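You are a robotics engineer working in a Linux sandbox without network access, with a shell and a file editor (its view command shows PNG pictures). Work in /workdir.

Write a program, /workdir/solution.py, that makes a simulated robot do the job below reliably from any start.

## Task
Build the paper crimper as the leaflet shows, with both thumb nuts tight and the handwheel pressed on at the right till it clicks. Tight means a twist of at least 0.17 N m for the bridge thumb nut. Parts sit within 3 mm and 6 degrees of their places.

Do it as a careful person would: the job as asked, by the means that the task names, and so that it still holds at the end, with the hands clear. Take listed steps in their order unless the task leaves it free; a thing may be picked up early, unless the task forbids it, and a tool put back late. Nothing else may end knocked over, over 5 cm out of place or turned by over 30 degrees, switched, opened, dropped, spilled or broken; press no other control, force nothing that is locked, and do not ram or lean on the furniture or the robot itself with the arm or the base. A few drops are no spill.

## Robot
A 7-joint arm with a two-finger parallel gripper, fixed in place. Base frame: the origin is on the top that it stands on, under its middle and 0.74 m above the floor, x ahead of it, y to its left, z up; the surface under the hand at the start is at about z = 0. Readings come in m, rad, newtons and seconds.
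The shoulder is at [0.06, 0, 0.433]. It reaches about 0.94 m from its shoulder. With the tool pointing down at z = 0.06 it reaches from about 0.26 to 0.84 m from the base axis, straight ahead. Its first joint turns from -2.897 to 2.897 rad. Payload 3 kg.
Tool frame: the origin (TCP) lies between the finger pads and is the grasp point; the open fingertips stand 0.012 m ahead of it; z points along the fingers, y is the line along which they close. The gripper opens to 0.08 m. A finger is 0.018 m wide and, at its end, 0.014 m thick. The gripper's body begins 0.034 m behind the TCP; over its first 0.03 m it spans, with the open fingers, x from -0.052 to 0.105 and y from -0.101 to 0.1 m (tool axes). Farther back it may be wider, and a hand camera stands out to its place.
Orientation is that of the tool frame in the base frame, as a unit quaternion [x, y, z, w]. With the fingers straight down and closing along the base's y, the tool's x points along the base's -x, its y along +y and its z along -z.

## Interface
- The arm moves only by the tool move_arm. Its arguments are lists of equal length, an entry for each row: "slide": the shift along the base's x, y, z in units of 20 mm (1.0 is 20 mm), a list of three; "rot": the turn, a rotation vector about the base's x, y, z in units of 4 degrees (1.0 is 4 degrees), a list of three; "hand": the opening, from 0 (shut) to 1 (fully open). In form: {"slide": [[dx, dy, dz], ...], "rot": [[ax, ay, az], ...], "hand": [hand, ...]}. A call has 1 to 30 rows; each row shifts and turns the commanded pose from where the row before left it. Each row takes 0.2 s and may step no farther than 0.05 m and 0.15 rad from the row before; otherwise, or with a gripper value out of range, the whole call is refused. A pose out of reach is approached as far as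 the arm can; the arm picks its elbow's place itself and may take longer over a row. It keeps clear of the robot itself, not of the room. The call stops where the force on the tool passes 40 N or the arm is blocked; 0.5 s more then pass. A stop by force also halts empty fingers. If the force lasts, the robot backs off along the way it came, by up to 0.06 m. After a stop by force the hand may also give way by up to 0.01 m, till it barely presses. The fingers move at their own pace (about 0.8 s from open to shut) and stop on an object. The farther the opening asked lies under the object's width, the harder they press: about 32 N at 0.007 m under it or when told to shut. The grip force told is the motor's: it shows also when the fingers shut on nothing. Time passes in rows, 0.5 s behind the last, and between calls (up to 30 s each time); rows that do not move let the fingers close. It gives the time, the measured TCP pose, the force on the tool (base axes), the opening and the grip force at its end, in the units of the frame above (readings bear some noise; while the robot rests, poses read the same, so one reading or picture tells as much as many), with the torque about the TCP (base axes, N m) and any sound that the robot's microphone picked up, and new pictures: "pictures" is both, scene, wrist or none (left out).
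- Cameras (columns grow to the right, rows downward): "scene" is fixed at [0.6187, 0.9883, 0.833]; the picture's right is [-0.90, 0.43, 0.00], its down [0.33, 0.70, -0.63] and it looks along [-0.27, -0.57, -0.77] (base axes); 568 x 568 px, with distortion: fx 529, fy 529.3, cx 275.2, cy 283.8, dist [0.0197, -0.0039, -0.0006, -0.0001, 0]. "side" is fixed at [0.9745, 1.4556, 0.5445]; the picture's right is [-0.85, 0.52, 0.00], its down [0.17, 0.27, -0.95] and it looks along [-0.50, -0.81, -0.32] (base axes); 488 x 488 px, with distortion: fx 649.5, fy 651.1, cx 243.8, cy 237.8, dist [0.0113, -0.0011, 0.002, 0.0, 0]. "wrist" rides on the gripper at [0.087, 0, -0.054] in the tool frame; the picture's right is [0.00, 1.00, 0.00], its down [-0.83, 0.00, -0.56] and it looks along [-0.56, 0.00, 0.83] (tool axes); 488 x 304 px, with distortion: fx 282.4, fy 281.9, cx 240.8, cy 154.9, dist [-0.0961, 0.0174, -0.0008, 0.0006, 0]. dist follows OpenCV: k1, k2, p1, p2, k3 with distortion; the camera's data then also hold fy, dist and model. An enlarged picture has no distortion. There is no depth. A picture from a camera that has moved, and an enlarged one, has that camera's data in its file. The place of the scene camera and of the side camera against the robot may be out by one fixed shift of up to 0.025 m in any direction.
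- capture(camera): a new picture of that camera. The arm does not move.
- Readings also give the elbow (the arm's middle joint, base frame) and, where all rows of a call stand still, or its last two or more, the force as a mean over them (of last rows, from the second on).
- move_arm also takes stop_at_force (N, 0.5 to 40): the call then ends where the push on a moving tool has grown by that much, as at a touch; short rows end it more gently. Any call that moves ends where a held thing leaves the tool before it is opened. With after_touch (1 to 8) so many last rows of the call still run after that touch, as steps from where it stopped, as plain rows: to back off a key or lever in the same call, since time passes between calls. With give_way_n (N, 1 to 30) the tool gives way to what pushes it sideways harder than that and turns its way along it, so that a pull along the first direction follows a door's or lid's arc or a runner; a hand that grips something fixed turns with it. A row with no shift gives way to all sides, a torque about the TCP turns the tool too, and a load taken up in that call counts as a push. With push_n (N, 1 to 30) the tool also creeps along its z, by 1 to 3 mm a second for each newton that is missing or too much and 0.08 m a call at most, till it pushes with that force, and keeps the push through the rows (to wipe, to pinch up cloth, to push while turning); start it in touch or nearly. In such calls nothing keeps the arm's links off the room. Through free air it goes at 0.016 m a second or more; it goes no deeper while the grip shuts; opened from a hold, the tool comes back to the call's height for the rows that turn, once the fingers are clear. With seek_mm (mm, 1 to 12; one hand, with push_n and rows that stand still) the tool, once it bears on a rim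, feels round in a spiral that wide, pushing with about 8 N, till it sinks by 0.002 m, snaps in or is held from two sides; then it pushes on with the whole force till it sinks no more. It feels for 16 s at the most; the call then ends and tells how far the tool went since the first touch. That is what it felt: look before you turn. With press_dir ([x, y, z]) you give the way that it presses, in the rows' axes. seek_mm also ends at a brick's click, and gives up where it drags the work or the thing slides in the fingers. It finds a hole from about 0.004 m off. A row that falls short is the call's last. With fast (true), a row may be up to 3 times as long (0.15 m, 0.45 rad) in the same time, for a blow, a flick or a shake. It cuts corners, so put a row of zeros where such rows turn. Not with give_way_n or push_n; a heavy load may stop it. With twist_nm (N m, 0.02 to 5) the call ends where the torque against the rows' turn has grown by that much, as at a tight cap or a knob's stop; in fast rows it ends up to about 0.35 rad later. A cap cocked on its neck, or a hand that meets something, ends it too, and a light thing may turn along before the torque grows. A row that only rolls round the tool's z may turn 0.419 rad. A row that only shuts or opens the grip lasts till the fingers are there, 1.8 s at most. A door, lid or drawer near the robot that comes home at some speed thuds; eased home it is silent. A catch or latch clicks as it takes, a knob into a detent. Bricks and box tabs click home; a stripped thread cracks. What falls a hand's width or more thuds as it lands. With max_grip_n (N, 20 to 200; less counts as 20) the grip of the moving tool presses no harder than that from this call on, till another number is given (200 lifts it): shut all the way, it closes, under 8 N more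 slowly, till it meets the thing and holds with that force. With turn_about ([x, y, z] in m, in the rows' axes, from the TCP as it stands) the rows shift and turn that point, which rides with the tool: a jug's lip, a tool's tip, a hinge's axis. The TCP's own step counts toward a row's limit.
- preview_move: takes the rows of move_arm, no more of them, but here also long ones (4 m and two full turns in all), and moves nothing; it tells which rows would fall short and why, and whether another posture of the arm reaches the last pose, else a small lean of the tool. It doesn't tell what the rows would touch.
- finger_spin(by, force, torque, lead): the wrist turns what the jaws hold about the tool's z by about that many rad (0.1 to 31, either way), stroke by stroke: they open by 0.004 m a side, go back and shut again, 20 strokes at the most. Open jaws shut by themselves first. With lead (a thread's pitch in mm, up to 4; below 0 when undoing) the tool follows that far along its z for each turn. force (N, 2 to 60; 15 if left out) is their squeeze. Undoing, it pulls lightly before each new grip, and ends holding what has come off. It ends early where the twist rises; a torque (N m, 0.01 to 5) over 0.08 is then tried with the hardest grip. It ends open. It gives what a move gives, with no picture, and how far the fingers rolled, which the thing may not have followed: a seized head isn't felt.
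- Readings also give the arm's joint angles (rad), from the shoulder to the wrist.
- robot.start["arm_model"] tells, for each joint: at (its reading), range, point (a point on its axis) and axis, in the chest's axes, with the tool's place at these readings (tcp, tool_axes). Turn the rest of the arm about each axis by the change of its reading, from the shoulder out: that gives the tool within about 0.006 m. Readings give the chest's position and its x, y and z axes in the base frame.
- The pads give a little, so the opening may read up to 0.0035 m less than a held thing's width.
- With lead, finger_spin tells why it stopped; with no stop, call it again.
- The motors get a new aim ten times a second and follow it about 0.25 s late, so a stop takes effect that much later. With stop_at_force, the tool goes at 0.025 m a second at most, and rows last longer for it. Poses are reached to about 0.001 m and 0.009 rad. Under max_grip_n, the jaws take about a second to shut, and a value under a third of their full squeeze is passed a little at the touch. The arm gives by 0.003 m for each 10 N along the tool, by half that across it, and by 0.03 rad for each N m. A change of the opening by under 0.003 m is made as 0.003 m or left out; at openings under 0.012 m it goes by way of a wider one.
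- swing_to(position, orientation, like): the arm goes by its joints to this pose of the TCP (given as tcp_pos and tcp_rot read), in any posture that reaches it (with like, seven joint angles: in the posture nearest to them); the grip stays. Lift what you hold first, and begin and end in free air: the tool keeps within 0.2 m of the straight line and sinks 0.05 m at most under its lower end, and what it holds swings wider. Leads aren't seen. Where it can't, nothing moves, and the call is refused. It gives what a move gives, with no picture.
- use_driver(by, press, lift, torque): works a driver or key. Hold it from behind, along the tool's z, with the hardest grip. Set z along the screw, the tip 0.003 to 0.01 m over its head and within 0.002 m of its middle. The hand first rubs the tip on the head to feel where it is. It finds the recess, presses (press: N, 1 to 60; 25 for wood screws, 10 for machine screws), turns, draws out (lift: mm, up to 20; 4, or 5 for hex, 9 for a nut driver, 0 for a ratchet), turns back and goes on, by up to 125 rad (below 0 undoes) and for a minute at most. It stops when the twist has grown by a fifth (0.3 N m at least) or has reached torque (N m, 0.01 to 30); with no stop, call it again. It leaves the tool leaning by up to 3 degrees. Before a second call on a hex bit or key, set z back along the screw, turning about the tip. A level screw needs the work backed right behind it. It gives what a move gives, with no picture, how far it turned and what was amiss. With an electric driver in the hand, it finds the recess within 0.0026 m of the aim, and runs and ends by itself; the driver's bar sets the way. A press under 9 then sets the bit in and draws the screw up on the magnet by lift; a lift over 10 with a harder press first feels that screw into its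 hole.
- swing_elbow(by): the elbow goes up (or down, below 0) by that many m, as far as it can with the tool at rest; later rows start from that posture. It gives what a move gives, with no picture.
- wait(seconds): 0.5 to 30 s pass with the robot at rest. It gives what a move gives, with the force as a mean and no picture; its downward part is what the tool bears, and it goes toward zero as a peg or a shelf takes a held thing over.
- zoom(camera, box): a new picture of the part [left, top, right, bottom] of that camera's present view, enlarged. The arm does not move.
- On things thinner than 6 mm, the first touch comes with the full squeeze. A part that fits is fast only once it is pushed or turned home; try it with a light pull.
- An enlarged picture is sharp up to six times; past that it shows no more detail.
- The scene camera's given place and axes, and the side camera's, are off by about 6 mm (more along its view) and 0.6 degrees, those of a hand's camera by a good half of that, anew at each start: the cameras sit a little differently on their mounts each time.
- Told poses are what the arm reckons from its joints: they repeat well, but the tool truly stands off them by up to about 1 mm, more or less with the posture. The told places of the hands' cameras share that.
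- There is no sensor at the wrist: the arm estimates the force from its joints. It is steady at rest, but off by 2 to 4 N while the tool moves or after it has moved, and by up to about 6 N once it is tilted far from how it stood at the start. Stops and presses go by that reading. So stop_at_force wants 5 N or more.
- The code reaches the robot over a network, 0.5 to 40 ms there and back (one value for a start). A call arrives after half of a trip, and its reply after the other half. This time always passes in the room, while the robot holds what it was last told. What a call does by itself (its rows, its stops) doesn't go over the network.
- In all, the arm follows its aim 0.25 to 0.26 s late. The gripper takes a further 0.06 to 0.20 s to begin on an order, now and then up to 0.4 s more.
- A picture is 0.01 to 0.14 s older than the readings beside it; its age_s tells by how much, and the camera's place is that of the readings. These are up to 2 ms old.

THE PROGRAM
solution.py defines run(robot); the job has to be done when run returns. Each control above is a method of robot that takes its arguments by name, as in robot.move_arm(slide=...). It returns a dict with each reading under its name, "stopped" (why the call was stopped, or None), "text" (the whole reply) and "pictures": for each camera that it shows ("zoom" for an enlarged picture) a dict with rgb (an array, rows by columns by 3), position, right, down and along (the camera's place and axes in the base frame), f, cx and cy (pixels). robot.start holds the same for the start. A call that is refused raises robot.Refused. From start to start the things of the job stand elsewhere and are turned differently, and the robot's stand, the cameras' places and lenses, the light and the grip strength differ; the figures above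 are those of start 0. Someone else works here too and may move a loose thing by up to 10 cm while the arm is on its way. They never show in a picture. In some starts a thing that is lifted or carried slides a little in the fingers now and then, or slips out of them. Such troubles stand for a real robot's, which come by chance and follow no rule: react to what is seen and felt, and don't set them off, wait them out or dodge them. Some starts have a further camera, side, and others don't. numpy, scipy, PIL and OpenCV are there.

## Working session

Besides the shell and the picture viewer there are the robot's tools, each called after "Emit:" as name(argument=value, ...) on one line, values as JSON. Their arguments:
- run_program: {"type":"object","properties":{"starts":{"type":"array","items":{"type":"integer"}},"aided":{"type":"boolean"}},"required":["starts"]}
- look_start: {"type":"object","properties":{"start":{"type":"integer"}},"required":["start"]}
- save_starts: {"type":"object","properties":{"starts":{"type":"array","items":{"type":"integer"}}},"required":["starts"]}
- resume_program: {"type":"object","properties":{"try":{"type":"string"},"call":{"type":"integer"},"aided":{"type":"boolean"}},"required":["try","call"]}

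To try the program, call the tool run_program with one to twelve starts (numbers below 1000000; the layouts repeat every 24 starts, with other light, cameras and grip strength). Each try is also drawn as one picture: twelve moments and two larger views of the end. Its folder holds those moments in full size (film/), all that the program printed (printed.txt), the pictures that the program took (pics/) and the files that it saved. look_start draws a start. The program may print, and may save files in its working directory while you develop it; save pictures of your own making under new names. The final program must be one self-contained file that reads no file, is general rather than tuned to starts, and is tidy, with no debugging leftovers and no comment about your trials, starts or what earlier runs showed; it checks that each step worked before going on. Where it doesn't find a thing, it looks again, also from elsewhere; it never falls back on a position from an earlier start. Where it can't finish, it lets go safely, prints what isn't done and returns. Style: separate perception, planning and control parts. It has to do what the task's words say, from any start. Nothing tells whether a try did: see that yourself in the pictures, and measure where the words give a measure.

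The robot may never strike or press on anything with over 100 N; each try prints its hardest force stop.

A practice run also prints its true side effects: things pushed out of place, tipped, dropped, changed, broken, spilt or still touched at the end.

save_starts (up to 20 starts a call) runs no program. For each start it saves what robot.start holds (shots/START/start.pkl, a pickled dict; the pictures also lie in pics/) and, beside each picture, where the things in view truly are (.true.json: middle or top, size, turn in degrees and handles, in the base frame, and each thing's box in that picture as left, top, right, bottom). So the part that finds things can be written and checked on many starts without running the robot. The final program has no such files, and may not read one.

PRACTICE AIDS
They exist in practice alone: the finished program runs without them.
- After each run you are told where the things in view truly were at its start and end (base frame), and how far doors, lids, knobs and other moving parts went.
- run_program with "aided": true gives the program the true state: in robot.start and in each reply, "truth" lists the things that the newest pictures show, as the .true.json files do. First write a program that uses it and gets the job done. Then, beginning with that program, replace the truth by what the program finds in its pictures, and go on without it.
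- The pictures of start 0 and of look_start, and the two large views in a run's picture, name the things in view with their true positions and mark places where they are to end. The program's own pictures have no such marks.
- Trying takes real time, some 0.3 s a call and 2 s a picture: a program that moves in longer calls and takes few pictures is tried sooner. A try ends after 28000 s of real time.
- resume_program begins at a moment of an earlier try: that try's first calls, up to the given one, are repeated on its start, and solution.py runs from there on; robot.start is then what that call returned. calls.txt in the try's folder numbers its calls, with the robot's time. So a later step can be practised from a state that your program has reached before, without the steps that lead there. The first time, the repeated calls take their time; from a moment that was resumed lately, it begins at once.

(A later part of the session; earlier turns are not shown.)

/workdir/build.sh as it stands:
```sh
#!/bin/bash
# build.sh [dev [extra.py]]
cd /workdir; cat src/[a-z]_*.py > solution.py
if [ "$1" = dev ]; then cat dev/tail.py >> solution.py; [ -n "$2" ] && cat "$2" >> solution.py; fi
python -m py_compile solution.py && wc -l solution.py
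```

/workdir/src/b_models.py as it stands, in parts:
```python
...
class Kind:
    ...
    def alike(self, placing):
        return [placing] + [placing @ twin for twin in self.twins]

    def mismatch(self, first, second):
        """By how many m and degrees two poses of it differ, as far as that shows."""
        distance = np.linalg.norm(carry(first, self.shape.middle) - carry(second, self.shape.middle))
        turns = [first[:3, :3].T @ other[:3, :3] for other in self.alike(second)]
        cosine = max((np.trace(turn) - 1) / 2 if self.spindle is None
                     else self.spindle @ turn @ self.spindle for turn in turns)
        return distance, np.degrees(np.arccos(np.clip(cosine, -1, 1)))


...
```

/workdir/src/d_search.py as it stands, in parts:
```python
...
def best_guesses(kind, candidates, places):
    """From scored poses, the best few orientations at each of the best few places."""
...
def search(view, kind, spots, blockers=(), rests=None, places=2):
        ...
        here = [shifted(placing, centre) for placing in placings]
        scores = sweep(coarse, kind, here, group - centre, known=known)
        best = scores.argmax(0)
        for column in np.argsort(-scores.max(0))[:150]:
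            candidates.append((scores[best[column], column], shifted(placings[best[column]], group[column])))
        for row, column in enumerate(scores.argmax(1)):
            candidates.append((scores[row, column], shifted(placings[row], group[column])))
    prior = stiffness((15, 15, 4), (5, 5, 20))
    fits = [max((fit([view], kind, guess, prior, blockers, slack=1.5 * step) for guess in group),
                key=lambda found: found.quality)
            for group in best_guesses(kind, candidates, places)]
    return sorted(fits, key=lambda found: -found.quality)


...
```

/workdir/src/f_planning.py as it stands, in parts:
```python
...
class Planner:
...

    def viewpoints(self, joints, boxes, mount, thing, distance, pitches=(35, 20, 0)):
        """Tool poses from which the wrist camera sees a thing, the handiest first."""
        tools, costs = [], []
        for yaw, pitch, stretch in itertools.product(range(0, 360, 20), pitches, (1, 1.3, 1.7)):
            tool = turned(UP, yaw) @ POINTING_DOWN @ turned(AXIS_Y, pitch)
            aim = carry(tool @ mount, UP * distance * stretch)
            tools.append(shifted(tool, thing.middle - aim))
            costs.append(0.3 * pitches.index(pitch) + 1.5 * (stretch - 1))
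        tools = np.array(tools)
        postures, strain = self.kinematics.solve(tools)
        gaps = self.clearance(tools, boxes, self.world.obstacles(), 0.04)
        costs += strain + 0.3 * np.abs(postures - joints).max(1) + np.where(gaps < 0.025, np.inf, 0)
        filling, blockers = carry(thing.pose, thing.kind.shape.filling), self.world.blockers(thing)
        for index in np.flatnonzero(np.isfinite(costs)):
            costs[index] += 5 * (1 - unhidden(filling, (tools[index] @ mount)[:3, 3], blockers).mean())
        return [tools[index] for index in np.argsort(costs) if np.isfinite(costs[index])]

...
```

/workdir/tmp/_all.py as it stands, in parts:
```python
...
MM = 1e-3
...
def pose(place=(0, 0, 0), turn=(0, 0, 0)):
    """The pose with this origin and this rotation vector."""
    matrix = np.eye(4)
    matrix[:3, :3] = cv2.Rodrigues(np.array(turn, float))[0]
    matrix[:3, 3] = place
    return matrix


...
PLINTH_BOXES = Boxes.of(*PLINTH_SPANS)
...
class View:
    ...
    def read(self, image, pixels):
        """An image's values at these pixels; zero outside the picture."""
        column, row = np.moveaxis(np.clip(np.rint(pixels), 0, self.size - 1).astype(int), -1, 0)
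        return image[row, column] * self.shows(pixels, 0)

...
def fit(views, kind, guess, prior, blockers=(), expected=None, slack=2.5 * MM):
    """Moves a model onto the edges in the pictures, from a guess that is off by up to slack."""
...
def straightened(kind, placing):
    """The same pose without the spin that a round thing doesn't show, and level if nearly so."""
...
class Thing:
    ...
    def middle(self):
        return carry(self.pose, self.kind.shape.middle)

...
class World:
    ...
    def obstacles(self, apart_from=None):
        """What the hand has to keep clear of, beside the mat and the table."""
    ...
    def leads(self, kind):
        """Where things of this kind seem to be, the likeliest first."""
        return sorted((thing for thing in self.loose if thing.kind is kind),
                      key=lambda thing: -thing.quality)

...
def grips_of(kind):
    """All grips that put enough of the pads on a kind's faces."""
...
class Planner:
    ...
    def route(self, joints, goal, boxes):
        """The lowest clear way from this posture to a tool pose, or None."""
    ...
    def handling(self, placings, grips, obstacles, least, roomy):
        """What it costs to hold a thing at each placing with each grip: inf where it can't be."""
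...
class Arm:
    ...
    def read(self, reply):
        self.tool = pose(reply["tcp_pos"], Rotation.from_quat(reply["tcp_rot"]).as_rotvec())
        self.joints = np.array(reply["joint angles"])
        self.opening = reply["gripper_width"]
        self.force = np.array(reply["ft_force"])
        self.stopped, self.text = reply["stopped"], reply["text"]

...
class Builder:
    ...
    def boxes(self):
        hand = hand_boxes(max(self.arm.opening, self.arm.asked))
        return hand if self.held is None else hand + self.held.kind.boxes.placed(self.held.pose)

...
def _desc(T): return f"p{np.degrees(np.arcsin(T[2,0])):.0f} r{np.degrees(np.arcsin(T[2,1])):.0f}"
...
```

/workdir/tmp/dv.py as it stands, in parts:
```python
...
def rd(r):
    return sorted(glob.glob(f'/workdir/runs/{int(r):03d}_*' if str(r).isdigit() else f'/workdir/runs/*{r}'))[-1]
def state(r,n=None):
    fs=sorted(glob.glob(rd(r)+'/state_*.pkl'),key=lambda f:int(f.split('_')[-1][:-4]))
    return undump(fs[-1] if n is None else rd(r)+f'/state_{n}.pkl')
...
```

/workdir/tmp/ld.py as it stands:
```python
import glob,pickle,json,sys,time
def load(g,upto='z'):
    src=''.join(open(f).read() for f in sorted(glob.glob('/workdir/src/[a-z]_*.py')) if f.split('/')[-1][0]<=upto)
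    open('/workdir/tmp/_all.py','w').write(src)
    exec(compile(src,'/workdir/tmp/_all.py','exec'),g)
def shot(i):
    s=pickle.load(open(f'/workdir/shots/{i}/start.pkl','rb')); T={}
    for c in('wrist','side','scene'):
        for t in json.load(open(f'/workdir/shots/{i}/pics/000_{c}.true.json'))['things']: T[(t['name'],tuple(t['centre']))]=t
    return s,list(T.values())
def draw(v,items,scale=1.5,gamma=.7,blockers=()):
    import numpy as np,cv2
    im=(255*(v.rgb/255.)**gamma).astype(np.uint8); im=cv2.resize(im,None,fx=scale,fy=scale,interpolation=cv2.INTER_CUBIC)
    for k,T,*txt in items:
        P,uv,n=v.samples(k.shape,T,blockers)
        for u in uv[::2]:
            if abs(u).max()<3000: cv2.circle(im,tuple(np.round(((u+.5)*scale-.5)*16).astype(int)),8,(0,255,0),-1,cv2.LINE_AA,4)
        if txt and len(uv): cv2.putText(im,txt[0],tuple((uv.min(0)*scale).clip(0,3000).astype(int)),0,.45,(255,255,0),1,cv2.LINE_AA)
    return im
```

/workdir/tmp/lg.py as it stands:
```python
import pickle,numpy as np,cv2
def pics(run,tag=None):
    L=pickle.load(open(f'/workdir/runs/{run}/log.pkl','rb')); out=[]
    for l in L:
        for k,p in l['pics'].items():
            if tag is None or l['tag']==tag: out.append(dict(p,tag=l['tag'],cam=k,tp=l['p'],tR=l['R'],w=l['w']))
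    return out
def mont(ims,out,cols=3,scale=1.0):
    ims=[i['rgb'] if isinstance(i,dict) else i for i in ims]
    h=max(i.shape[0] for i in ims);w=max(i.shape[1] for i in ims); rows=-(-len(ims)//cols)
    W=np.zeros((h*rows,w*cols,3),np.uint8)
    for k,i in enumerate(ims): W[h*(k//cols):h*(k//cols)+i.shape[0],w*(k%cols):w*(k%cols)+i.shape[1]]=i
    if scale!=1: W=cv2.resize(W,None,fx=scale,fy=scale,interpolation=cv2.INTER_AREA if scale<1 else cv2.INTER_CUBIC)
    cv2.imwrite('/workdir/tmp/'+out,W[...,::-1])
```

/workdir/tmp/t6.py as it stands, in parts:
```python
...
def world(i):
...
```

```bash
cd /workdir; cat src/g_control.py src/h_job.py dev/tail.py tmp/dv.py
```

```text
# ================================================================================================
# Control: the arm
# ================================================================================================

class Arm:
    """Moves the arm and keeps its latest readings."""

    def __init__(self, robot):
        self.robot = robot
        self.asked = FULL_OPENING
        self.read(robot.start)

    def read(self, reply):
        self.tool = pose(reply["tcp_pos"], Rotation.from_quat(reply["tcp_rot"]).as_rotvec())
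        self.joints = np.array(reply["joint angles"])
        self.opening = reply["gripper_width"]
        self.force = np.array(reply["ft_force"])
        self.stopped, self.text = reply["stopped"], reply["text"]

    def rows(self, poses):
        poses = np.array([self.tool, *poses])
        steps = difference(poses[:-1], poses[1:])
        return {"slide": (steps[:, :3] / 0.02).tolist(),
                "rot": (steps[:, 3:] / np.radians(4)).tolist(),
                "hand": [self.asked / FULL_OPENING] * len(steps)}

    def can_reach(self, *poses):
        return "fall short" not in self.robot.preview_move(**self.rows(poses))["text"]

    def swing(self, tool, joints):
        """Goes by the joints to this pose and posture. Tells whether the robot agreed to."""
        try:
            self.read(self.robot.swing_to(position=tool[:3, 3].tolist(), like=joints.tolist(),
                                          orientation=Rotation.from_matrix(tool[:3, :3]).as_quat().tolist()))
        except self.robot.Refused:
            return False
        return True

    def follow(self, poses, **options):
        """Goes through these poses, a row for each. Tells whether nothing stopped it."""
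        while poses:
            count = int(np.ceil(len(poses) / np.ceil(len(poses) / 27)))
            rows = (between(self.tool, poses[0], 0.049, 0.149) + poses[1:count])[:30]
            self.read(self.robot.move_arm(**self.rows(rows), pictures="none", **options))
            if self.stopped:
                return False
            poses = poses[count:]
        return True

    def glide(self, *stations, step=0.012, **options):
        """Goes straight through these poses."""
        legs = zip((self.tool, *stations), stations)
        return self.follow([tool for leg in legs for tool in between(*leg, step, 0.06)], **options)

    def settle(self, goal):
        """Takes out what is left between the tool and a pose that it has come to."""
        distance, angle = apart(self.tool, goal)
        return distance < 0.25 * MM and angle < 0.3 or self.follow(between(self.tool, goal, 0.01, 0.05) + [goal])

    def grip(self, opening):
        self.asked = min(opening, FULL_OPENING)
        for _ in range(3):
            before = self.opening
            self.follow([self.tool] * 2)
            if abs(self.opening - self.asked) < 1.5 * MM or abs(self.opening - before) < 0.5 * MM:
                break

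    def spin(self, **options):
        self.read(self.robot.finger_spin(**options))
        self.asked = self.opening


# ================================================================================================
# The job
# ================================================================================================

PART_KINDS = [BRIDGE, DRIVE_ROLLER, TOP_ROLLER, FEED_PLATE, WHEEL, NUT, BEARING, PRESSURE]
SURE = 0.5                # the quality from which a close fit is believed
THREAD_PITCH = 1.0        # mm
NUT_TORQUE = 0.26         # N m


class Builder:
    """Does the leaflet's steps, looking before and after each move that matters."""

    def __init__(self, robot):
        self.arm = Arm(robot)
        self.eyes = Eyes(robot, self.arm.tool)
        self.world = World()
        self.planner = Planner(robot.start, self.world)
        self.held = None          # the thing in the jaws, with its pose in the tool frame
        self.width = None

    # -- Moving ----------------------------------------------------------------------------------

    def boxes(self):
        hand = hand_boxes(max(self.arm.opening, self.arm.asked))
        return hand if self.held is None else hand + self.held.kind.boxes.placed(self.held.pose)

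    def blockers(self, apart_from=None):
        blockers = self.world.blockers(apart_from)
        blockers += [(FINGER_BODY, self.arm.tool @ finger) for finger in finger_poses(self.arm.opening)]
        if self.held not in (None, apart_from):
            blockers.append((self.held.kind.shape, self.arm.tool @ self.held.pose))
        return blockers

    def check(self, arrived):
        """After a move: is the held part still there, and was the way free?"""
        if self.held is not None and self.arm.opening < self.width - 6 * MM:
            name, self.held = self.held.kind.name, None
            raise Setback(f"the {name} has left the jaws")
        if not arrived:
            raise Setback(f"the arm was stopped: {self.arm.stopped}")

    def try_travel(self, goal):
        """Goes to this pose if there is a clear way, and tells whether there was."""
        route = self.planner.route(self.arm.joints, goal, self.boxes())
        if route is None:
            return False
        self.check(self.arm.follow(route.rise))
        for tool, joints in route.swings:
            if not self.arm.swing(tool, joints):
                return False
            self.check(not self.arm.stopped)
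        self.check(self.arm.follow(route.fall + route.fall[-1:]))
        return apart(self.arm.tool, goal)[0] < 5 * MM

    def travel(self, *goals):
        """Goes to the first of these poses that it can get to."""
        if not any(map(self.try_travel, goals[:10])):
            raise Setback("there is no clear way")

    def park(self, name="scene"):
        eye = (camera_pose(self.eyes.lenses[name]) @ self.eyes.corrections[name])[:3, 3]
        self.travel(*self.planner.parking(self.arm.joints, eye))

    def face(self, thing, distance):
        self.travel(*self.planner.viewpoints(self.arm.joints, self.boxes(), self.eyes.mount, thing, distance))

    def close_up(self, points, margin):
        return self.eyes.close_up(self.arm.tool, points, margin)

    # -- Finding things --------------------------------------------------------------------------

    def find_frame(self):
        self.face(self.world.frame, 0.32)
        view = self.eyes.whole("wrist")
        self.world.read_frame(view, spots_around(self.world.frame.middle, 0.13, FRAME), 3 * MM)

    def calibrate_wrist(self):
        """Learns how the wrist camera really sits, from looks at the frame from several sides."""
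        frame = self.world.frame
        choices = self.planner.viewpoints(self.arm.joints, self.boxes(), self.eyes.mount, frame, 0.23, (0, 35, 20))[:45]
        chosen = choices[:1]
        while len(chosen) < 5:
            chosen.append(max(choices, key=lambda tool: min(apart(tool, other)[1] for other in chosen)))
        rolls = self.planner.kinematics.solve(np.array(chosen))[0][:, 6]
        order = np.argsort(rolls * np.sign(rolls.mean() - self.arm.joints[6]))
        sightings = []
        for _ in filter(self.try_travel, (chosen[index] for index in order)):
            view = self.close_up(frame.corners, 5 * MM)
            found = refit_frame(view, frame.pose, self.blockers(frame), stiffness((8, 8, 8), (2, 2, 2)), 9 * MM)
            if found.quality < SURE:
                raise Setback("the frame isn't where it was")
            sightings.append((view, 0, found))
        if len(sightings) < 3:
            raise Setback("the frame can't be seen from enough sides")
        level = pose((*frame.pose[:2, 3], MAT_TOP)) @ turned(UP, heading(frame.pose[:3, 0]))
        correction, (frame.pose,) = calibrate(sightings, [(level, stiffness((20, 20, 1), (0.2, 0.2, 5)))],
                                              stiffness((3, 3, 3), (0.5, 0.5, 0.5)), (0.3 * MM, 1e-3))
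        self.eyes.corrections["wrist"] = self.eyes.corrections["wrist"] @ correction
        frame.doubt = 0.0

    def calibrate_fixed(self, name):
        """Learns how a fixed camera really sits, from the frame and the mat. Gives its view."""
        world, whole = self.world, self.eyes.whole(name)
        fits = search(whole, FRAME, spots_around(world.frame.middle, 0.06, FRAME), places=1)
        mat = find_mat(whole)
        if not fits or mat is None:
            raise Setback(f"the {name} camera doesn't see the frame")
        view = self.eyes.mosaic(name, whole, np.insert(spots_on(mat, 0.06, 0.02), 2, 0.02, axis=1))
        free = stiffness((50, 50, 50), (2, 2, 2))
        sightings = [(view, 0, fit([view], FRAME, fits[0].pose, free, slack=5 * MM)),
                     (whole, 1, fit([whole], MAT, mat, free, slack=0.02))]
        things = [(world.frame.pose, stiffness((0.5, 0.5, 0.5), (0.1, 0.1, 0.3))),
                  (mat, stiffness((100, 100, 0.3), (0.05, 0.05, 5)))]
        correction = calibrate(sightings, things, stiffness((20, 20, 20), (0.7, 0.7, 0.7)), (1e-4, 1e-4))[0]
        self.eyes.corrections[name] = self.eyes.corrections[name] @ correction
        view.camera = whole.camera = whole.camera @ correction
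        return whole, view

    def prepare(self):
        self.world.read_bench(self.eyes.whole("scene"))
        self.find_frame()
        self.calibrate_wrist()
        self.park()
        whole, view = self.calibrate_fixed("scene")
        frame = self.world.frame
        self.world.read_bench(whole)
        self.world.frame = frame
        self.read_survey(view, PART_KINDS)

    def read_survey(self, view, kinds):
        self.world.read_parts(view, kinds, lambda step: spots_on(self.world.mat, 0.1, step), 3 * MM)
        self.world.read_bare_places(view)

    def survey(self, kind):
        self.park()
        whole = self.eyes.whole("scene")
        view = self.eyes.mosaic("scene", whole, np.insert(spots_on(self.world.mat, 0.06, 0.02), 2, 0.02, axis=1))
        self.read_survey(view, [other for other in PART_KINDS if self.world.wanted(other)])

    def inspect(self, thing):
        """Looks closely at a loose part, and around it if it isn't there. Gives the view."""
        kind = thing.kind
        self.face(thing, max(0.17, 2.8 * kind.shape.radius))
        view = self.close_up(thing.corners, 0.03)
        fits = search(view, kind, spots_around(thing.middle, 0.022, kind), self.blockers(thing), places=1)
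        found = refit_loose([view], kind, fits[0].pose if fits else thing.pose, self.blockers(thing))
        if found.quality < SURE:
            self.world.loose.remove(thing)
            self.world.ruled_out.append(thing)
            raise Setback(f"the {kind.name} isn't where it was")
        thing.pose, thing.quality, thing.doubt = found.pose, 1.0, 0.0
        return view

    def measure_held(self):
        """Looks how the part sits in the jaws."""
        held, tool = self.held, self.arm.tool
        view = self.close_up(carry(tool, held.corners), 8 * MM)
        found = refit_held(view, held.kind, tool, held.pose, self.blockers(held))
        if found.quality < 0.3:
            raise Setback(f"the {held.kind.name} can't be made out in the jaws")
        held.pose = inverse(tool) @ found.pose

    def measure_frame(self):
        frame = self.world.frame
        view = self.close_up(frame.corners, 0)
        found = refit_frame(view, frame.pose, self.blockers(frame), stiffness((3, 3, 0.4), (0.15, 0.15, 1.5)), 3 * MM)
        if found.quality < SURE:
            raise Setback("the frame isn't where it was")
        frame.pose = found.pose
        return view

    # -- Handling --------------------------------------------------------------------------------

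    def approach(self, picks):
        """Goes to the stand-off of the first pick that it can get to, and gives that pick."""
        for pick in itertools.islice(picks, 8):
            if self.try_travel(pick.stand_off) and self.arm.can_reach(pick.tool, pick.lifted):
                return pick
        return None

    def take(self, thing, view, pick):
        """From the stand-off: looks once more, closes in, grips and lifts."""
        kind = thing.kind
        second = self.close_up(thing.corners, 0.012)
        found = refit_loose([view, second], kind, thing.pose, self.blockers(thing))
        if agreement([second], kind, found.pose, self.blockers(thing))[0] < SURE:
            raise Setback(f"the {kind.name} isn't where it was")
        thing.pose = found.pose
        placings = spins(kind, straightened(kind, thing.pose), 360)
        placings = [twin for placing in placings for twin in kind.alike(placing)]
        tool = min((placing @ inverse(pick.in_hand) for placing in placings), key=lambda tool: apart(tool, pick.tool)[1])
        pick = Pick(tool, pick.width, pick.in_hand, pick.cost)
        self.arm.grip(pick.width + PLAY)
        self.check(self.arm.glide(pick.tool @ pose((0, 0, -0.035))))
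        if not self.arm.glide(pick.tool, step=5 * MM, stop_at_force=9):
            self.arm.glide(pick.stand_off)
            raise Setback(f"the fingers met something on their way to the {kind.name}")
        self.arm.settle(pick.tool)
        self.arm.grip(0)
        if not -4.5 * MM < self.arm.opening - pick.width < 1.5 * MM:
            self.arm.grip(pick.width + PLAY)
            self.arm.glide(pick.stand_off)
            raise Setback(f"the jaws didn't shut properly on the {kind.name}")
        self.world.loose.remove(thing)
        self.held, self.width = Thing(kind, pick.in_hand), pick.width
        self.check(self.arm.glide(pick.lifted, step=6 * MM))

    def let_go(self):
        self.arm.grip(self.width + PLAY)
        self.held = None

    def put_down(self, step):
        """Sets the held part on a bare place of the mat."""
        self.measure_held()
        held = self.held
        here = Thing(held.kind, self.arm.tool @ held.pose)
        placing = self.planner.resting(here, held.pose, self.width, step)
        if placing is None:
            raise Setback(f"there is no place for the {held.kind.name}")
        self.travel(shifted(placing, UP * 0.025) @ inverse(held.pose))
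        self.measure_held()
        tool = placing @ inverse(held.pose)
        self.arm.glide(shifted(tool, UP * 8 * MM))
        self.arm.glide(shifted(tool, -UP * 0.7 * MM), step=1.5 * MM, stop_at_force=7)
        self.let_go()
        self.world.loose.append(Thing(held.kind, placing, 2.0, 2 * MM))
        self.check(self.arm.glide(self.arm.tool @ pose((0, 0, -STAND_OFF))))

    def fetch(self, step):
        """Gets the step's part into the jaws, with a grip that lets it go into its seat."""
        while self.held is None:
            if not self.world.leads(step.kind):
                self.survey(step.kind)
            if not self.world.leads(step.kind):
                raise Setback(f"no {step.kind.name} is seen")
            thing = self.world.leads(step.kind)[0]
            view = self.inspect(thing)
            pick = self.approach(self.planner.direct_picks(thing, step))
            if pick:
                self.take(thing, view, pick)
                break
            pick = self.approach(self.planner.staging_picks(thing, step))
            if pick is None:
                raise Setback(f"the {step.kind.name} can't be gripped")
            self.take(thing, view, pick)
            self.put_down(step)

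    def aim(self, station):
        """The tool pose that puts the held part at this pose in the frame."""
        return self.world.frame.pose @ station @ inverse(self.held.pose)

    def line_up(self, step):
        """Brings the held part to the last halt on its way, by sight. Gives the stations."""
        seat = self.planner.seating(step, self.held.pose, self.width, self.arm.joints)
        if seat is None:
            self.put_down(step)
            raise Setback(f"the {step.kind.name} needs another grip")
        stations = step.stations(seat)
        self.travel(self.aim(stations[0]))
        self.measure_held()
        self.measure_frame()
        self.check(self.arm.glide(*map(self.aim, stations[:-1])))
        for _ in range(3):
            self.measure_held()
            self.measure_frame()
            distance, angle = apart(self.aim(stations[-2]), self.arm.tool)
            self.check(self.arm.settle(self.aim(stations[-2])))
            if distance < 1.5 * MM and angle < 1.5:
                return stations
        raise Setback(f"the {step.kind.name} doesn't keep still in the jaws")

    def insert(self, step, stations):
        goal = self.aim(stations[-1])
        self.arm.glide(goal, step=1.6 * MM, stop_at_force=12)
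        self.check(True)
        if apart(self.arm.tool, goal)[0] > 2.5 * MM:
            self.arm.glide(self.aim(stations[-2]), step=4 * MM)
            raise Setback(f"the {step.kind.name} jammed")

    def screw(self, step, stations):
        self.arm.glide(self.aim(at_mm(z=7) @ stations[-1]), step=1.0 * MM, stop_at_force=6)
        self.check(True)
        for _ in range(4):
            self.arm.spin(by=31, force=15, torque=NUT_TORQUE, lead=THREAD_PITCH)
            if self.arm.stopped:
                break

    def press(self, step, stations):
        self.arm.glide(self.aim(at_mm(x=-8) @ stations[-1]), step=1.0 * MM, stop_at_force=30)
        self.check(True)

    def install(self, step):
        stations = self.line_up(step)
        {NUT: self.screw, WHEEL: self.press}.get(step.kind, self.insert)(step, stations)
        rise = self.aim(stations[0])[2, 3] - self.aim(stations[-1])[2, 3]
        self.let_go()
        self.world.seated.append(step)
        self.check(self.arm.glide(shifted(self.arm.tool, UP * max(rise, 0.05))))

    def confirm(self, step):
        built = self.world.things()[-len(self.world.loose) - 1]
        self.world.seated.remove(step)
        self.measure_frame()
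        view = self.close_up(built.corners, 0.015)
        found = refit_seated(view, step, self.world.frame.pose, self.blockers())
        self.world.seated.append(step)

    def do(self, step):
        for _ in range(3):
            try:
                self.fetch(step)
                self.install(step)
                self.confirm(step)
                return
            except Setback as setback:
                print(f"{step.kind.name}: {setback}")
        raise Setback("given up")


def run(robot):
    builder = Builder(robot)
    builder.prepare()
    for step in STEPS:
        builder.do(step)
    builder.park()


# ---------------- DEV ONLY ----------------
import pickle, time, sys, os, traceback
KN = {k.name: k for k in PART_KINDS + [FRAME, MAT]}
class _Pick(pickle.Pickler):
    def persistent_id(s, o):
        if isinstance(o, Kind): return ('k', o.name)
        if isinstance(o, Step): return ('s', STEPS.index(o))
        if isinstance(o, Spy): return ('r', 0)
        if isinstance(o, type) and o.__name__ in globals() and globals()[o.__name__] is o: return ('c', o.__name__)
        if isinstance(o, Body):
            for n, k in KN.items():
                if k.shape is o: return ('b', n)
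            for n, v in globals().items():
                if v is o: return ('c', n)
    def reducer_override(s, o):
        if isinstance(o, View): return View, (o.rgb, o.camera, o.focal, o.centre, o.mat_colour)
        return NotImplemented
class _Unpick(pickle.Unpickler):
    def persistent_load(s, p):
        return {'k': lambda n: KN[n], 's': lambda i: STEPS[i], 'r': lambda _: SPY[0], 'c': lambda n: globals()[n], 'b': lambda n: KN[n].shape}[p[0]](p[1])
def dump(o, f):
    with open(f, 'wb') as h: _Pick(h).dump(o)
def undump(f):
    with open(f, 'rb') as h: return _Unpick(h).load()
SPY = [None]; SW = []; FITS = []
class Spy:
    def __init__(s, r): s.r = r; s.start = r.start; s.Refused = r.Refused; s.n = 0; s.log = []; s.truth = r.start.get('truth'); s.t = 0; s.q = np.array(r.start['joint angles'])
    def __getattr__(s, name):
        def call(**kw):
            s.n += 1
            try: o = getattr(s.r, name)(**kw)
            except s.Refused as e:
                print(f'  #{s.n} REFUSED {name} {e}'); s.log.append((name, kw, str(e))); raise
            s.log.append((name, kw, {k: v for k, v in o.items() if k != 'pictures'}))
            if o.get('truth'): s.truth = o['truth']
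            if name == 'swing_to': SW.append((round(o['time_s'] - s.t, 1), round(np.abs(np.array(o['joint angles']) - s.q).max(), 2), round(np.abs(np.array(o['joint angles']) - kw['like']).max(), 2)))
            s.t = o.get('time_s', s.t); s.q = np.array(o.get('joint angles', s.q))
            extra = [l for l in o['text'].split('\n') if not any(l.strip().startswith(k) for k in ('time_s', 'tcp_', 'ft_', 'gripper_w', 'grasp_f', 'joint', 'elbow', 'chest', 'mean force', 'every row', 'hardest', 'stops so far'))]
            if name not in ('zoom', 'capture') and (extra or o['stopped'] or 'stop_at_force' in kw):
                print(f"  #{s.n} {name} {({k: v for k, v in kw.items() if k not in ('slide', 'rot', 'hand', 'pictures')})} z{o.get('tcp_pos', [0]*3)[2]} f{o.get('ft_force')} w{o.get('gripper_width')} {o['stopped']} {' '.join(extra)[:400]}")
            return o
        return call
def _wrap_fit(name):
    f = globals()[name]
    def g(*a, **k):
        t0 = time.time(); r = f(*a, **k)
        views = a[0] if isinstance(a[0], list) else [a[0]]
        kind = FRAME if name == 'refit_frame' else a[1].kind if name == 'refit_seated' else a[1]
        ref = a[1] if name == 'refit_frame' else a[2] @ a[1].seat if name == 'refit_seated' else a[2] @ a[3] if name == 'refit_held' else a[2]
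        axes = a[2] if name in ('refit_held', 'refit_seated') else np.eye(4)
        d = difference(ref, r.pose); d[:3] = carry(r.pose, kind.shape.middle) - carry(ref, kind.shape.middle)
        d = np.r_[d[:3] @ axes[:3, :3] * 1e3, np.degrees(d[3:] @ axes[:3, :3])]
        print(f"  #{SPY[0].n} [{len(FITS)}] {name[6:]} {kind.name.split()[-1]} q{r.quality:.2f} (s{r.support:.2f} c{r.colour:.2f} v{r.seen:.2f}) d{' '.join(f'{x:.1f}' for x in d)}" + (f" at {np.round(carry(r.pose, kind.shape.middle) * 1e3, 1)}" if name == 'refit_loose' else ''))
        blockers = [x for x in a if isinstance(x, list) and x and isinstance(x[0], tuple)]
        FITS.append((name, views, kind, r.pose, blockers[0] if blockers else [], a))
        return r
    globals()[name] = g
for _n in ('refit_frame', 'refit_loose', 'refit_held', 'refit_seated'): _wrap_fit(_n)
def _wrap_method(name, show=lambda *a: ''):
    f = getattr(Builder, name, None)
    def g(self, *a, **k):
        print(f"#{SPY[0].n} t{SPY[0].t:.0f} {name} {show(self, *a)}")
        if name in ('do', 'screw', 'press', 'fetch'): dump((self, name, a), f'state_{SPY[0].n}.pkl')
        return f(self, *a, **k)
    if f: setattr(Builder, name, g)
def _desc(T): return f"p{np.degrees(np.arcsin(T[2,0])):.0f} r{np.degrees(np.arcsin(T[2,1])):.0f}"
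_wrap_method('do', lambda s, st: f'===== {STEPS.index(st)} {st.kind.name}')
_wrap_method('take', lambda s, th, v, p, *r: f"{th.kind.name} {_desc(p.tool)} w{p.width*1e3:.0f} {np.round(carry(p.in_hand, np.array(th.kind.waist) * MM)[::2] * 1e3)} c{p.cost:.1f}")
for _n in ('put_down', 'survey', 'find_frame', 'screw', 'press', 'insert'): _wrap_method(_n)
_run = run
def run(robot):
    SPY[0] = Spy(robot); t0 = time.time(); out = sys.stdout; sys.stdout = open('dev.txt', 'w', buffering=1)
    try: DEV(SPY[0])
    except BaseException as e: traceback.print_exc(file=sys.stdout); print('EXC', repr(e), file=out)
    print('calls', SPY[0].n, 'sim', SPY[0].t, 'cpu', round(time.process_time()), 'wall', round(time.time() - t0))
    sys.stdout.close(); sys.stdout = out
    print(''.join(l[:150] for l in open('dev.txt') if l[0] not in ' #')[-900:])
    pickle.dump(SW, open('sw.pkl', 'wb')); dump(FITS, 'fits.pkl'); pickle.dump(SPY[0].log, open('log.pkl', 'wb'))
def DEV(robot): _run(robot)
def resumed(robot, path):
    b, name, a = undump(path); b.arm.read(robot.start); return b, name, a
import os; os.environ['OMP_NUM_THREADS']='1'; os.environ['OPENBLAS_NUM_THREADS']='1'
import glob,sys
from ld import draw,shot
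from lg import mont
_src=''.join(open(f).read() for f in sorted(glob.glob('/workdir/src/[a-z]_*.py')))+open('/workdir/dev/tail.py').read()
open('/workdir/tmp/_all.py','w').write(_src); exec(compile(_src,'/workdir/tmp/_all.py','exec'))
def rd(r):
    return sorted(glob.glob(f'/workdir/runs/{int(r):03d}_*' if str(r).isdigit() else f'/workdir/runs/*{r}'))[-1]
def state(r,n=None):
    fs=sorted(glob.glob(rd(r)+'/state_*.pkl'),key=lambda f:int(f.split('_')[-1][:-4]))
    return undump(fs[-1] if n is None else rd(r)+f'/state_{n}.pkl')
def fits(r): return undump(rd(r)+'/fits.pkl')
def show(r,idx,cols=3,scale=1.0,gamma=.7):
    F=fits(r); ims=[]
    for i in idx:
        name,views,kind,T,B,a=F[i]; im=draw(views[-1],[(kind,T)],scale,gamma,B); cv2.putText(im,f'{i} {name[6:]}',(3,15),0,.5,(255,255,0)); ims.append(im)
    mont(ims,'a.png',cols)
if __name__=='__main__': show(sys.argv[1],list(map(int,sys.argv[2:])))
```

View /workdir/start0/pics/000_scene.png

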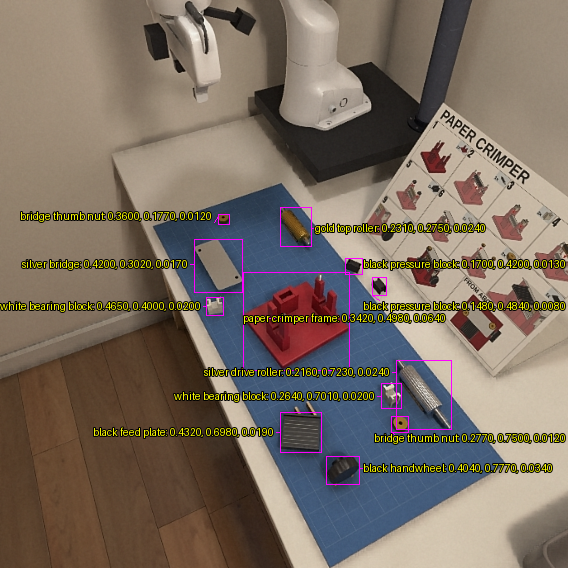

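```bash
cd /workdir; python - <<'E'
import re
p='src/d_search.py'; s=open(p).read()
s=s.replace('''    fits = [max((fit([view], kind, guess, prior, blockers, slack=1.5 * step) for guess in group),
                key=lambda found: found.quality)
            for group in best_guesses(kind, candidates, places)]
    return sorted(fits, key=lambda found: -found.quality)
''','''    groups = [[fit([view], kind, guess, prior, blockers, slack=1.5 * step) for guess in group]
              for group in best_guesses(kind, candidates, places)]
    fits = [max(group, key=lambda found: found.quality + 0.1 * kind.upright(found.pose))
            for group in groups]
    return sorted(fits, key=lambda found: -found.quality)
''')
open(p,'w').write(s)
p='src/b_models.py'; s=open(p).read()
s=s.replace('''    def mismatch(self, first, second):''','''    def upright(self, placing):
        """Whether it stands roughly as it will in the crimper."""
        if self.spindle is not None:
            return abs(abs(placing[2, :3] @ self.spindle) - self.spindle[2]) < 0.3
        return any(twin[2, 2] > 0.8 for twin in self.alike(placing))

    def mismatch(self, first, second):''')
open(p,'w').write(s)
p='src/f_planning.py'; s=open(p).read()
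s=s.replace("pitches=(35, 20, 0)","pitches=(20, 0, 35)")
open(p,'w').write(s)
E
./build.sh dev
```

```text
2084 solution.py
```

Emit:
run_program(starts=[6])

```text
start 6: the program ran to its end; ended at 263 s after 171 calls; force stops 0; side effects: none; picture: runs/012_start6/film.png
truly, at the start (base frame, m): paper crimper frame middle [0.481, 0.141, 0.064], turned 94.0 degrees; silver drive roller middle [0.592, 0.366, 0.024], turned -55.0 degrees; gold top roller middle [0.276, 0.05, 0.024], turned -44.0 degrees; white bearing block middle [0.308, -0.097, 0.02], turned -11.0 degrees; black pressure block middle [0.266, -0.032, 0.014], turned 51.0 degrees; white bearing block middle [0.677, 0.278, 0.02], turned -45.0 degrees; black pressure block middle [0.788, 0.344, 0.014], turned -174.0 degrees; silver bridge middle [0.424, -0.071, 0.017], turned 45.0 degrees; black feed plate middle [0.686, 0.191, 0.02], turned 45.0 degrees; bridge thumb nut middle [0.251, -0.091, 0.012], turned -86.0 degrees; bridge thumb nut middle [0.636, 0.332, 0.012], turned -44.0 degrees; black handwheel middle [0.761, 0.266, 0.034], turned -136.0 degrees; paper crimper leaflet middle [0.312, 0.365, 0.133], turned 53.0 degrees; blue project board middle [0.509, 0.127, 0.011], turned 45.0 degrees
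truly, at the end (base frame, m): paper crimper frame middle [0.481, 0.141, 0.064], turned 94.0 degrees; silver drive roller middle [0.463, 0.147, 0.056], turned 4.0 degrees; gold top roller middle [0.463, 0.139, 0.084], turned 4.0 degrees; white bearing block middle [0.459, 0.19, 0.076], turned 94.0 degrees; black pressure block middle [0.266, -0.033, 0.014], turned 51.0 degrees; white bearing block middle [0.467, 0.088, 0.076], turned -86.0 degrees; black pressure block middle [0.788, 0.344, 0.014], turned -174.0 degrees; silver bridge middle [0.424, -0.071, 0.017], turned 45.0 degrees; black feed plate middle [0.686, 0.191, 0.02], turned 45.0 degrees; bridge thumb nut middle [0.251, -0.091, 0.012], turned -86.0 degrees; bridge thumb nut middle [0.663, 0.324, 0.012], turned -50.0 degrees; black handwheel middle [0.761, 0.266, 0.034], turned -136.0 degrees; blue project board middle [0.509, 0.127, 0.011], turned 45.0 degrees; grey basket middle [0.771, 0.714, 0.04], turned -45.0 degrees; red t-shirt middle [0.766, 0.723, 0.036], its own corners (two of the hem, then the upper outer ends) [[0.714, 0.664, 0.005], [0.759, 0.721, 0.005], [0.871, 0.688, 0.005], [0.673, 0.739, 0.005]], the middle of its top edge [0.842, 0.766, 0.009], 20% lying open
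EXC Setback('given up')
silver drive roller: the silver drive roller has left the jaws
white bearing block: the white bearing block jammed
black pressure block: the black pressure block can't be gripped
black pressure block: the black pressure block can't be gripped
black pressure block: the black pressure block can't be gripped
Traceback (most recent call last):
<run_path>.Setback: given up
calls 171 sim 262.7 cpu 92 wall 297
```

```bash
cd /workdir; cut -c1-220 runs/012_start6/dev.txt | sed -n 8,120p
```

```text
  #23 [5] loose roller q0.78 (s0.63 c1.00 v1.00) d0.0 -0.5 1.8 1.2 1.2 -0.1 at [593.  366.3  23.7]
#25 t65 take silver drive roller p0 r-0 w28 [-10.   6.] c0.6
  #26 [6] loose roller q0.76 (s0.62 c0.96 v1.00) d-0.0 -0.0 -0.0 -0.1 0.1 0.1 at [593.  366.2  23.6]
  #29 move_arm {'stop_at_force': 9} z0.0299 f[-2.3, 0.2, -1.7] w0.0384 None 
  #35 swing_to {'position': [0.4646316348411599, 0.12948867177139806, 0.1769831719553827], 'like': [0.30707997673464654, 0.20142883818808646, 0.0023095560600897933, 2.6386537945977055, 0.0018699759018466222, 0.3014555086
silver drive roller: the silver drive roller has left the jaws
#35 t78 survey 
  #45 [7] loose roller q0.84 (s0.77 c1.00 v0.85) d0.0 0.0 -0.2 0.2 0.2 0.0 at [622.9 295.4  21. ]
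#47 t109 take silver drive roller p-3 r0 w28 [-10.   6.] c0.6
  #48 [8] loose roller q0.77 (s0.66 c0.94 v0.78) d-0.1 -0.1 1.1 1.3 0.7 0.1 at [622.8 295.2  22.1]
  #51 move_arm {'stop_at_force': 9} z0.0265 f[-0.2, 0.8, -0.4] w0.0381 None 
  #59 [9] held roller q0.71 (s0.58 c0.98 v0.68) d-0.5 -0.3 -0.5 0.0 0.3 -0.4
  #60 [10] frame frame q0.80 (s0.70 c0.89 v0.70) d0.3 -0.1 0.1 0.0 0.0 0.0
  #62 [11] held roller q0.67 (s0.72 c0.67 v0.53) d0.2 -0.3 0.2 -0.0 0.2 0.2
  #63 [12] frame frame q0.75 (s0.77 c0.72 v0.57) d-0.3 0.4 -0.1 -0.0 0.1 0.2
#64 t127 insert 
  #65 move_arm {'stop_at_force': 12} z0.0633 f[-2.3, 0.4, 3.1] w0.027 None 
  #68 [13] frame frame q0.72 (s0.67 c0.76 v1.00) d0.0 -0.2 0.1 -0.0 -0.1 -0.2
  #69 [14] seated roller q0.68 (s0.56 c0.88 v0.81) d-0.4 0.3 -0.7 0.4 1.1 0.4
#69 t134 do ===== 1 white bearing block
  #73 [15] loose block q0.93 (s0.90 c0.90 v1.00) d0.3 -0.1 -1.1 -0.2 0.1 -0.0 at [308.8 -96.9  20. ]
#75 t146 take white bearing block p-40 r-0 w16 [ 0. 19.] c3.2
  #76 [16] loose block q0.95 (s0.93 c0.88 v1.00) d-0.3 0.1 0.9 0.0 0.0 -0.3 at [308.5 -96.8  20.9]
  #79 move_arm {'stop_at_force': 9} z0.0358 f[-0.3, 0.6, -1.4] w0.026 None 
  #87 [17] held block q0.91 (s0.91 c0.83 v0.89) d-0.1 0.0 -0.1 0.2 0.1 0.1
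  #88 [18] frame frame q0.78 (s0.72 c0.78 v0.42) d-0.4 -0.3 0.3 0.1 -0.1 -0.0
  #90 [19] held block q0.76 (s0.91 c0.63 v0.89) d-0.1 0.1 -0.0 0.1 0.1 0.2
  #91 [20] frame frame q0.84 (s0.76 c0.91 v0.53) d0.2 0.0 -0.1 0.0 -0.1 0.1
#92 t165 insert 
  #93 move_arm {'stop_at_force': 12} z0.134 f[-1.9, -0.2, 2.3] w0.0152 stopped in row 8: the force on the tool changed by as much as was asked; the commanded pose now lies on the row's line, as far along as the tool got 
white bearing block: the white bearing block jammed
  #97 [21] held block q0.92 (s0.92 c0.80 v0.89) d0.2 -0.0 0.3 0.0 -0.0 0.0
  #98 [22] frame frame q0.77 (s0.71 c0.78 v0.42) d0.1 0.1 0.1 0.0 -0.0 -0.0
  #100 [23] held block q0.76 (s0.89 c0.66 v0.89) d0.1 -0.4 0.1 0.1 -0.0 0.1
  #101 [24] frame frame q0.85 (s0.78 c0.91 v0.52) d-0.3 0.1 -0.1 0.0 -0.0 0.0
#102 t174 insert 
  #103 move_arm {'stop_at_force': 12} z0.116 f[-2.6, 0.8, 2.0] w0.0152 None 
  #104 move_arm {'stop_at_force': 12} z0.0919 f[-2.7, 3.2, 2.6] w0.0152 None 
  #107 [25] frame frame q0.75 (s0.70 c0.78 v0.43) d-0.0 -0.3 0.2 -0.0 0.0 -0.1
  #108 [26] seated block q0.68 (s0.93 c0.53 v0.47) d-0.3 -0.1 0.0 0.0 0.0 0.6
#108 t184 do ===== 2 white bearing block
  #111 [27] loose block q0.88 (s0.80 c1.00 v1.00) d-0.3 0.0 -1.0 -0.4 0.1 -0.0 at [677.4 278.2  20. ]
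#113 t192 take white bearing block p-0 r0 w16 [-5. 14.] c1.9
  #114 [28] loose block q0.88 (s0.83 c0.86 v1.00) d0.3 -0.1 0.7 0.1 0.0 0.5 at [677.7 278.1  20.7]
  #117 move_arm {'stop_at_force': 9} z0.0339 f[-1.0, 1.1, 0.0] w0.0264 None 
  #125 [29] held block q0.97 (s0.96 c0.89 v0.85) d-0.1 0.0 2.2 0.2 2.7 0.1
  #126 [30] frame frame q0.78 (s0.80 c0.73 v0.80) d0.5 -0.0 -0.2 -0.1 0.0 0.1
  #128 [31] held block q0.98 (s0.97 c0.93 v0.65) d-0.2 -0.1 -0.2 -0.1 0.2 0.2
  #129 [32] frame frame q0.78 (s0.80 c0.73 v0.73) d0.2 0.2 -0.2 0.0 -0.0 -0.1
#130 t212 insert 
  #131 move_arm {'stop_at_force': 12} z0.1171 f[-0.9, 1.3, 1.0] w0.0152 None 
  #132 move_arm {'stop_at_force': 12} z0.0926 f[0.0, 0.5, 0.1] w0.0152 None 
  #135 [33] frame frame q0.75 (s0.79 c0.70 v0.83) d-0.1 0.0 -0.1 -0.0 0.0 0.0
  #136 [34] seated block q0.92 (s0.91 c0.80 v0.56) d-0.0 -0.0 0.4 0.2 0.1 -0.0
#136 t222 do ===== 3 gold top roller
  #139 [35] loose roller q0.82 (s0.73 c0.90 v0.91) d0.1 0.1 1.9 9.8 8.8 -0.0 at [276.3  49.6  23.7]
#143 t230 take gold top roller p-0 r15 w28 [0. 7.] c2.2
  #144 [36] loose roller q0.61 (s0.56 c0.74 v1.00) d-0.1 -0.0 -0.1 0.0 -0.0 0.1 at [276.1  49.5  23.6]
  #147 move_arm {'stop_at_force': 9} z0.0298 f[-0.8, 0.9, 0.1] w0.0381 None 
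  #155 [37] held roller q0.75 (s0.66 c0.81 v0.74) d-0.1 -0.8 -0.2 -0.0 -0.4 0.1
  #156 [38] frame frame q0.75 (s0.74 c0.74 v0.54) d-0.1 0.0 0.1 -0.0 0.0 -0.1
  #158 [39] held roller q0.67 (s0.55 c0.81 v0.74) d-0.2 0.2 -0.4 0.0 -0.4 0.0
  #159 [40] frame frame q0.65 (s0.71 c0.65 v0.56) d-0.2 -0.1 0.2 0.0 0.0 0.1
#160 t249 insert 
  #161 move_arm {'stop_at_force': 12} z0.0916 f[-0.4, 1.0, 0.4] w0.027 None 
  #164 [41] frame frame q0.63 (s0.68 c0.66 v0.78) d0.2 0.1 -0.0 -0.0 -0.0 -0.0
  #165 [42] seated roller q0.74 (s0.64 c0.81 v0.87) d-0.8 -0.2 4.7 0.5 -1.6 0.1
#165 t255 do ===== 4 black pressure block
  #167 [43] loose block q0.93 (s0.89 c1.00 v1.00) d-0.2 0.1 -0.6 -0.1 -0.0 0.1 at [787.8 344.1  11.3]
black pressure block: the black pressure block can't be gripped
  #169 [44] loose block q0.88 (s0.80 c1.00 v1.00) d-0.6 -0.1 -0.2 -1.3 -2.4 -3.6 at [788.3 343.8  14. ]
black pressure block: the black pressure block can't be gripped
  #171 [45] loose block q0.88 (s0.79 c1.00 v1.00) d0.4 -0.3 1.9 0.4 0.0 -0.1 at [788.5 344.1  14. ]
black pressure block: the black pressure block can't be gripped
Traceback (most recent call last):
  File "solution.py", line 2076, in run
    try: DEV(SPY[0])
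         ~~~^^^^^^^^
  File "solution.py", line 2082, in DEV
    def DEV(robot): _run(robot)
                    ~~~~^^^^^^^
  File "solution.py", line 2000, in run
    builder.do(step)
    ~~~~~~~~~~^^^^^^
  File "solution.py", line 2067, in g
    return f(self, *a, **k)
  File "solution.py", line 1993, in do
    raise Setback("given up")
<run_path>.Setback: given up
calls 171 sim 262.7 cpu 92 wall 297
```

```bash
cd /workdir/tmp; cat > d1.py <<'E'
from dv import *
L=pickle.load(open(rd(12)+'/log.pkl','rb'))
print(L[34][2]['text']); print(L[92][2]['text'])
b,name,a=state(12)
st=a[0]; P=b.planner
th=b.world.leads(st.kind)[0]; print(th.middle, th.pose.round(2), th.doubt)
for nm,g in (('direct',P.direct_picks),('staging',P.staging_picks)):
    t=time.time()
    for p in itertools.islice(g(th,st),6):
        print(nm,_desc(p.tool),p.width,p.cost, P.route(b.arm.joints,p.stand_off,b.boxes()) is not None)
    print(time.time()-t)
g=grips_of(st.kind); c=P.handling([straightened(st.kind,th.pose)],g,b.world.obstacles(th),1.5*MM,8*MM); print(np.isfinite(c).sum())
c=P.handling([straightened(st.kind,th.pose)],g,PLINTH_BOXES,1.5*MM,8*MM); print(np.isfinite(c).sum())
for t in b.world.loose: print(t.kind.name,t.middle.round(3),t.doubt)
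E
python d1.py
```

```text
time_s: 77.6
tcp_pos: [0.5695, 0.3013, 0.1774]
tcp_rot: [-0.467, 0.884, -0.001, 0.002]
ft_force: [-1.1, 0.4, 0.4]
ft_torque: [-0.16, -0.08, 0.1]
gripper_width: 0.0
grasp_force: 32.0
joint angles: [0.525, 0.524, 0.009, 2.058, -0.012, 0.557, -0.428]
elbow: [0.258, 0.1159, 0.6659]
chest position: [-0.0001, -0.0001, 0.433]
chest axes: [[1.0, -0.0002, 0.0], [0.0002, 1.0, 0.0], [0.0, 0.0, 1.0]]
heard: thud
stopped: the held thing left the tool; the commanded pose is now the measured one
time_s: 167.4
tcp_pos: [0.4723, 0.1907, 0.134]
tcp_rot: [0.937, 0.041, -0.346, 0.013]
ft_force: [-1.9, -0.2, 2.3]
ft_torque: [-0.01, -0.17, 0.14]
gripper_width: 0.0152
grasp_force: 44.2
joint angles: [0.244, 0.632, 0.12, 1.995, 0.12, 1.204, -2.944]
elbow: [0.3031, 0.0711, 0.6389]
joints allow a turn about the tool's z of: [5.585, -1.396]
chest position: [-0.0001, -0.0, 0.433]
chest axes: [[1.0, 0.0, 0.0], [0.0, 1.0, 0.0], [0.0, 0.0, 1.0]]
stopped in row 8: the force on the tool changed by as much as was asked; the commanded pose now lies on the row's line, as far along as the tool got
[0.78942351 0.34493893 0.01392519] [[ 0.99 -0.11  0.02  0.79]
 [ 0.11  0.99  0.01  0.34]
 [-0.02 -0.01  1.    0.01]
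 [ 0.    0.    0.    1.  ]] 0.003
0.5269405841827393
0.05592823028564453
0
82
silver bridge [ 0.422 -0.073  0.013] 0.003
feed plate [0.687 0.191 0.018] 0.003
handwheel [0.762 0.267 0.032] 0.003
thumb nut [ 0.251 -0.092  0.012] 0.003
thumb nut [0.664 0.324 0.011] 0.003
black pressure block [0.789 0.345 0.014] 0.003
black pressure block [ 0.266 -0.033  0.014] 0.003
```

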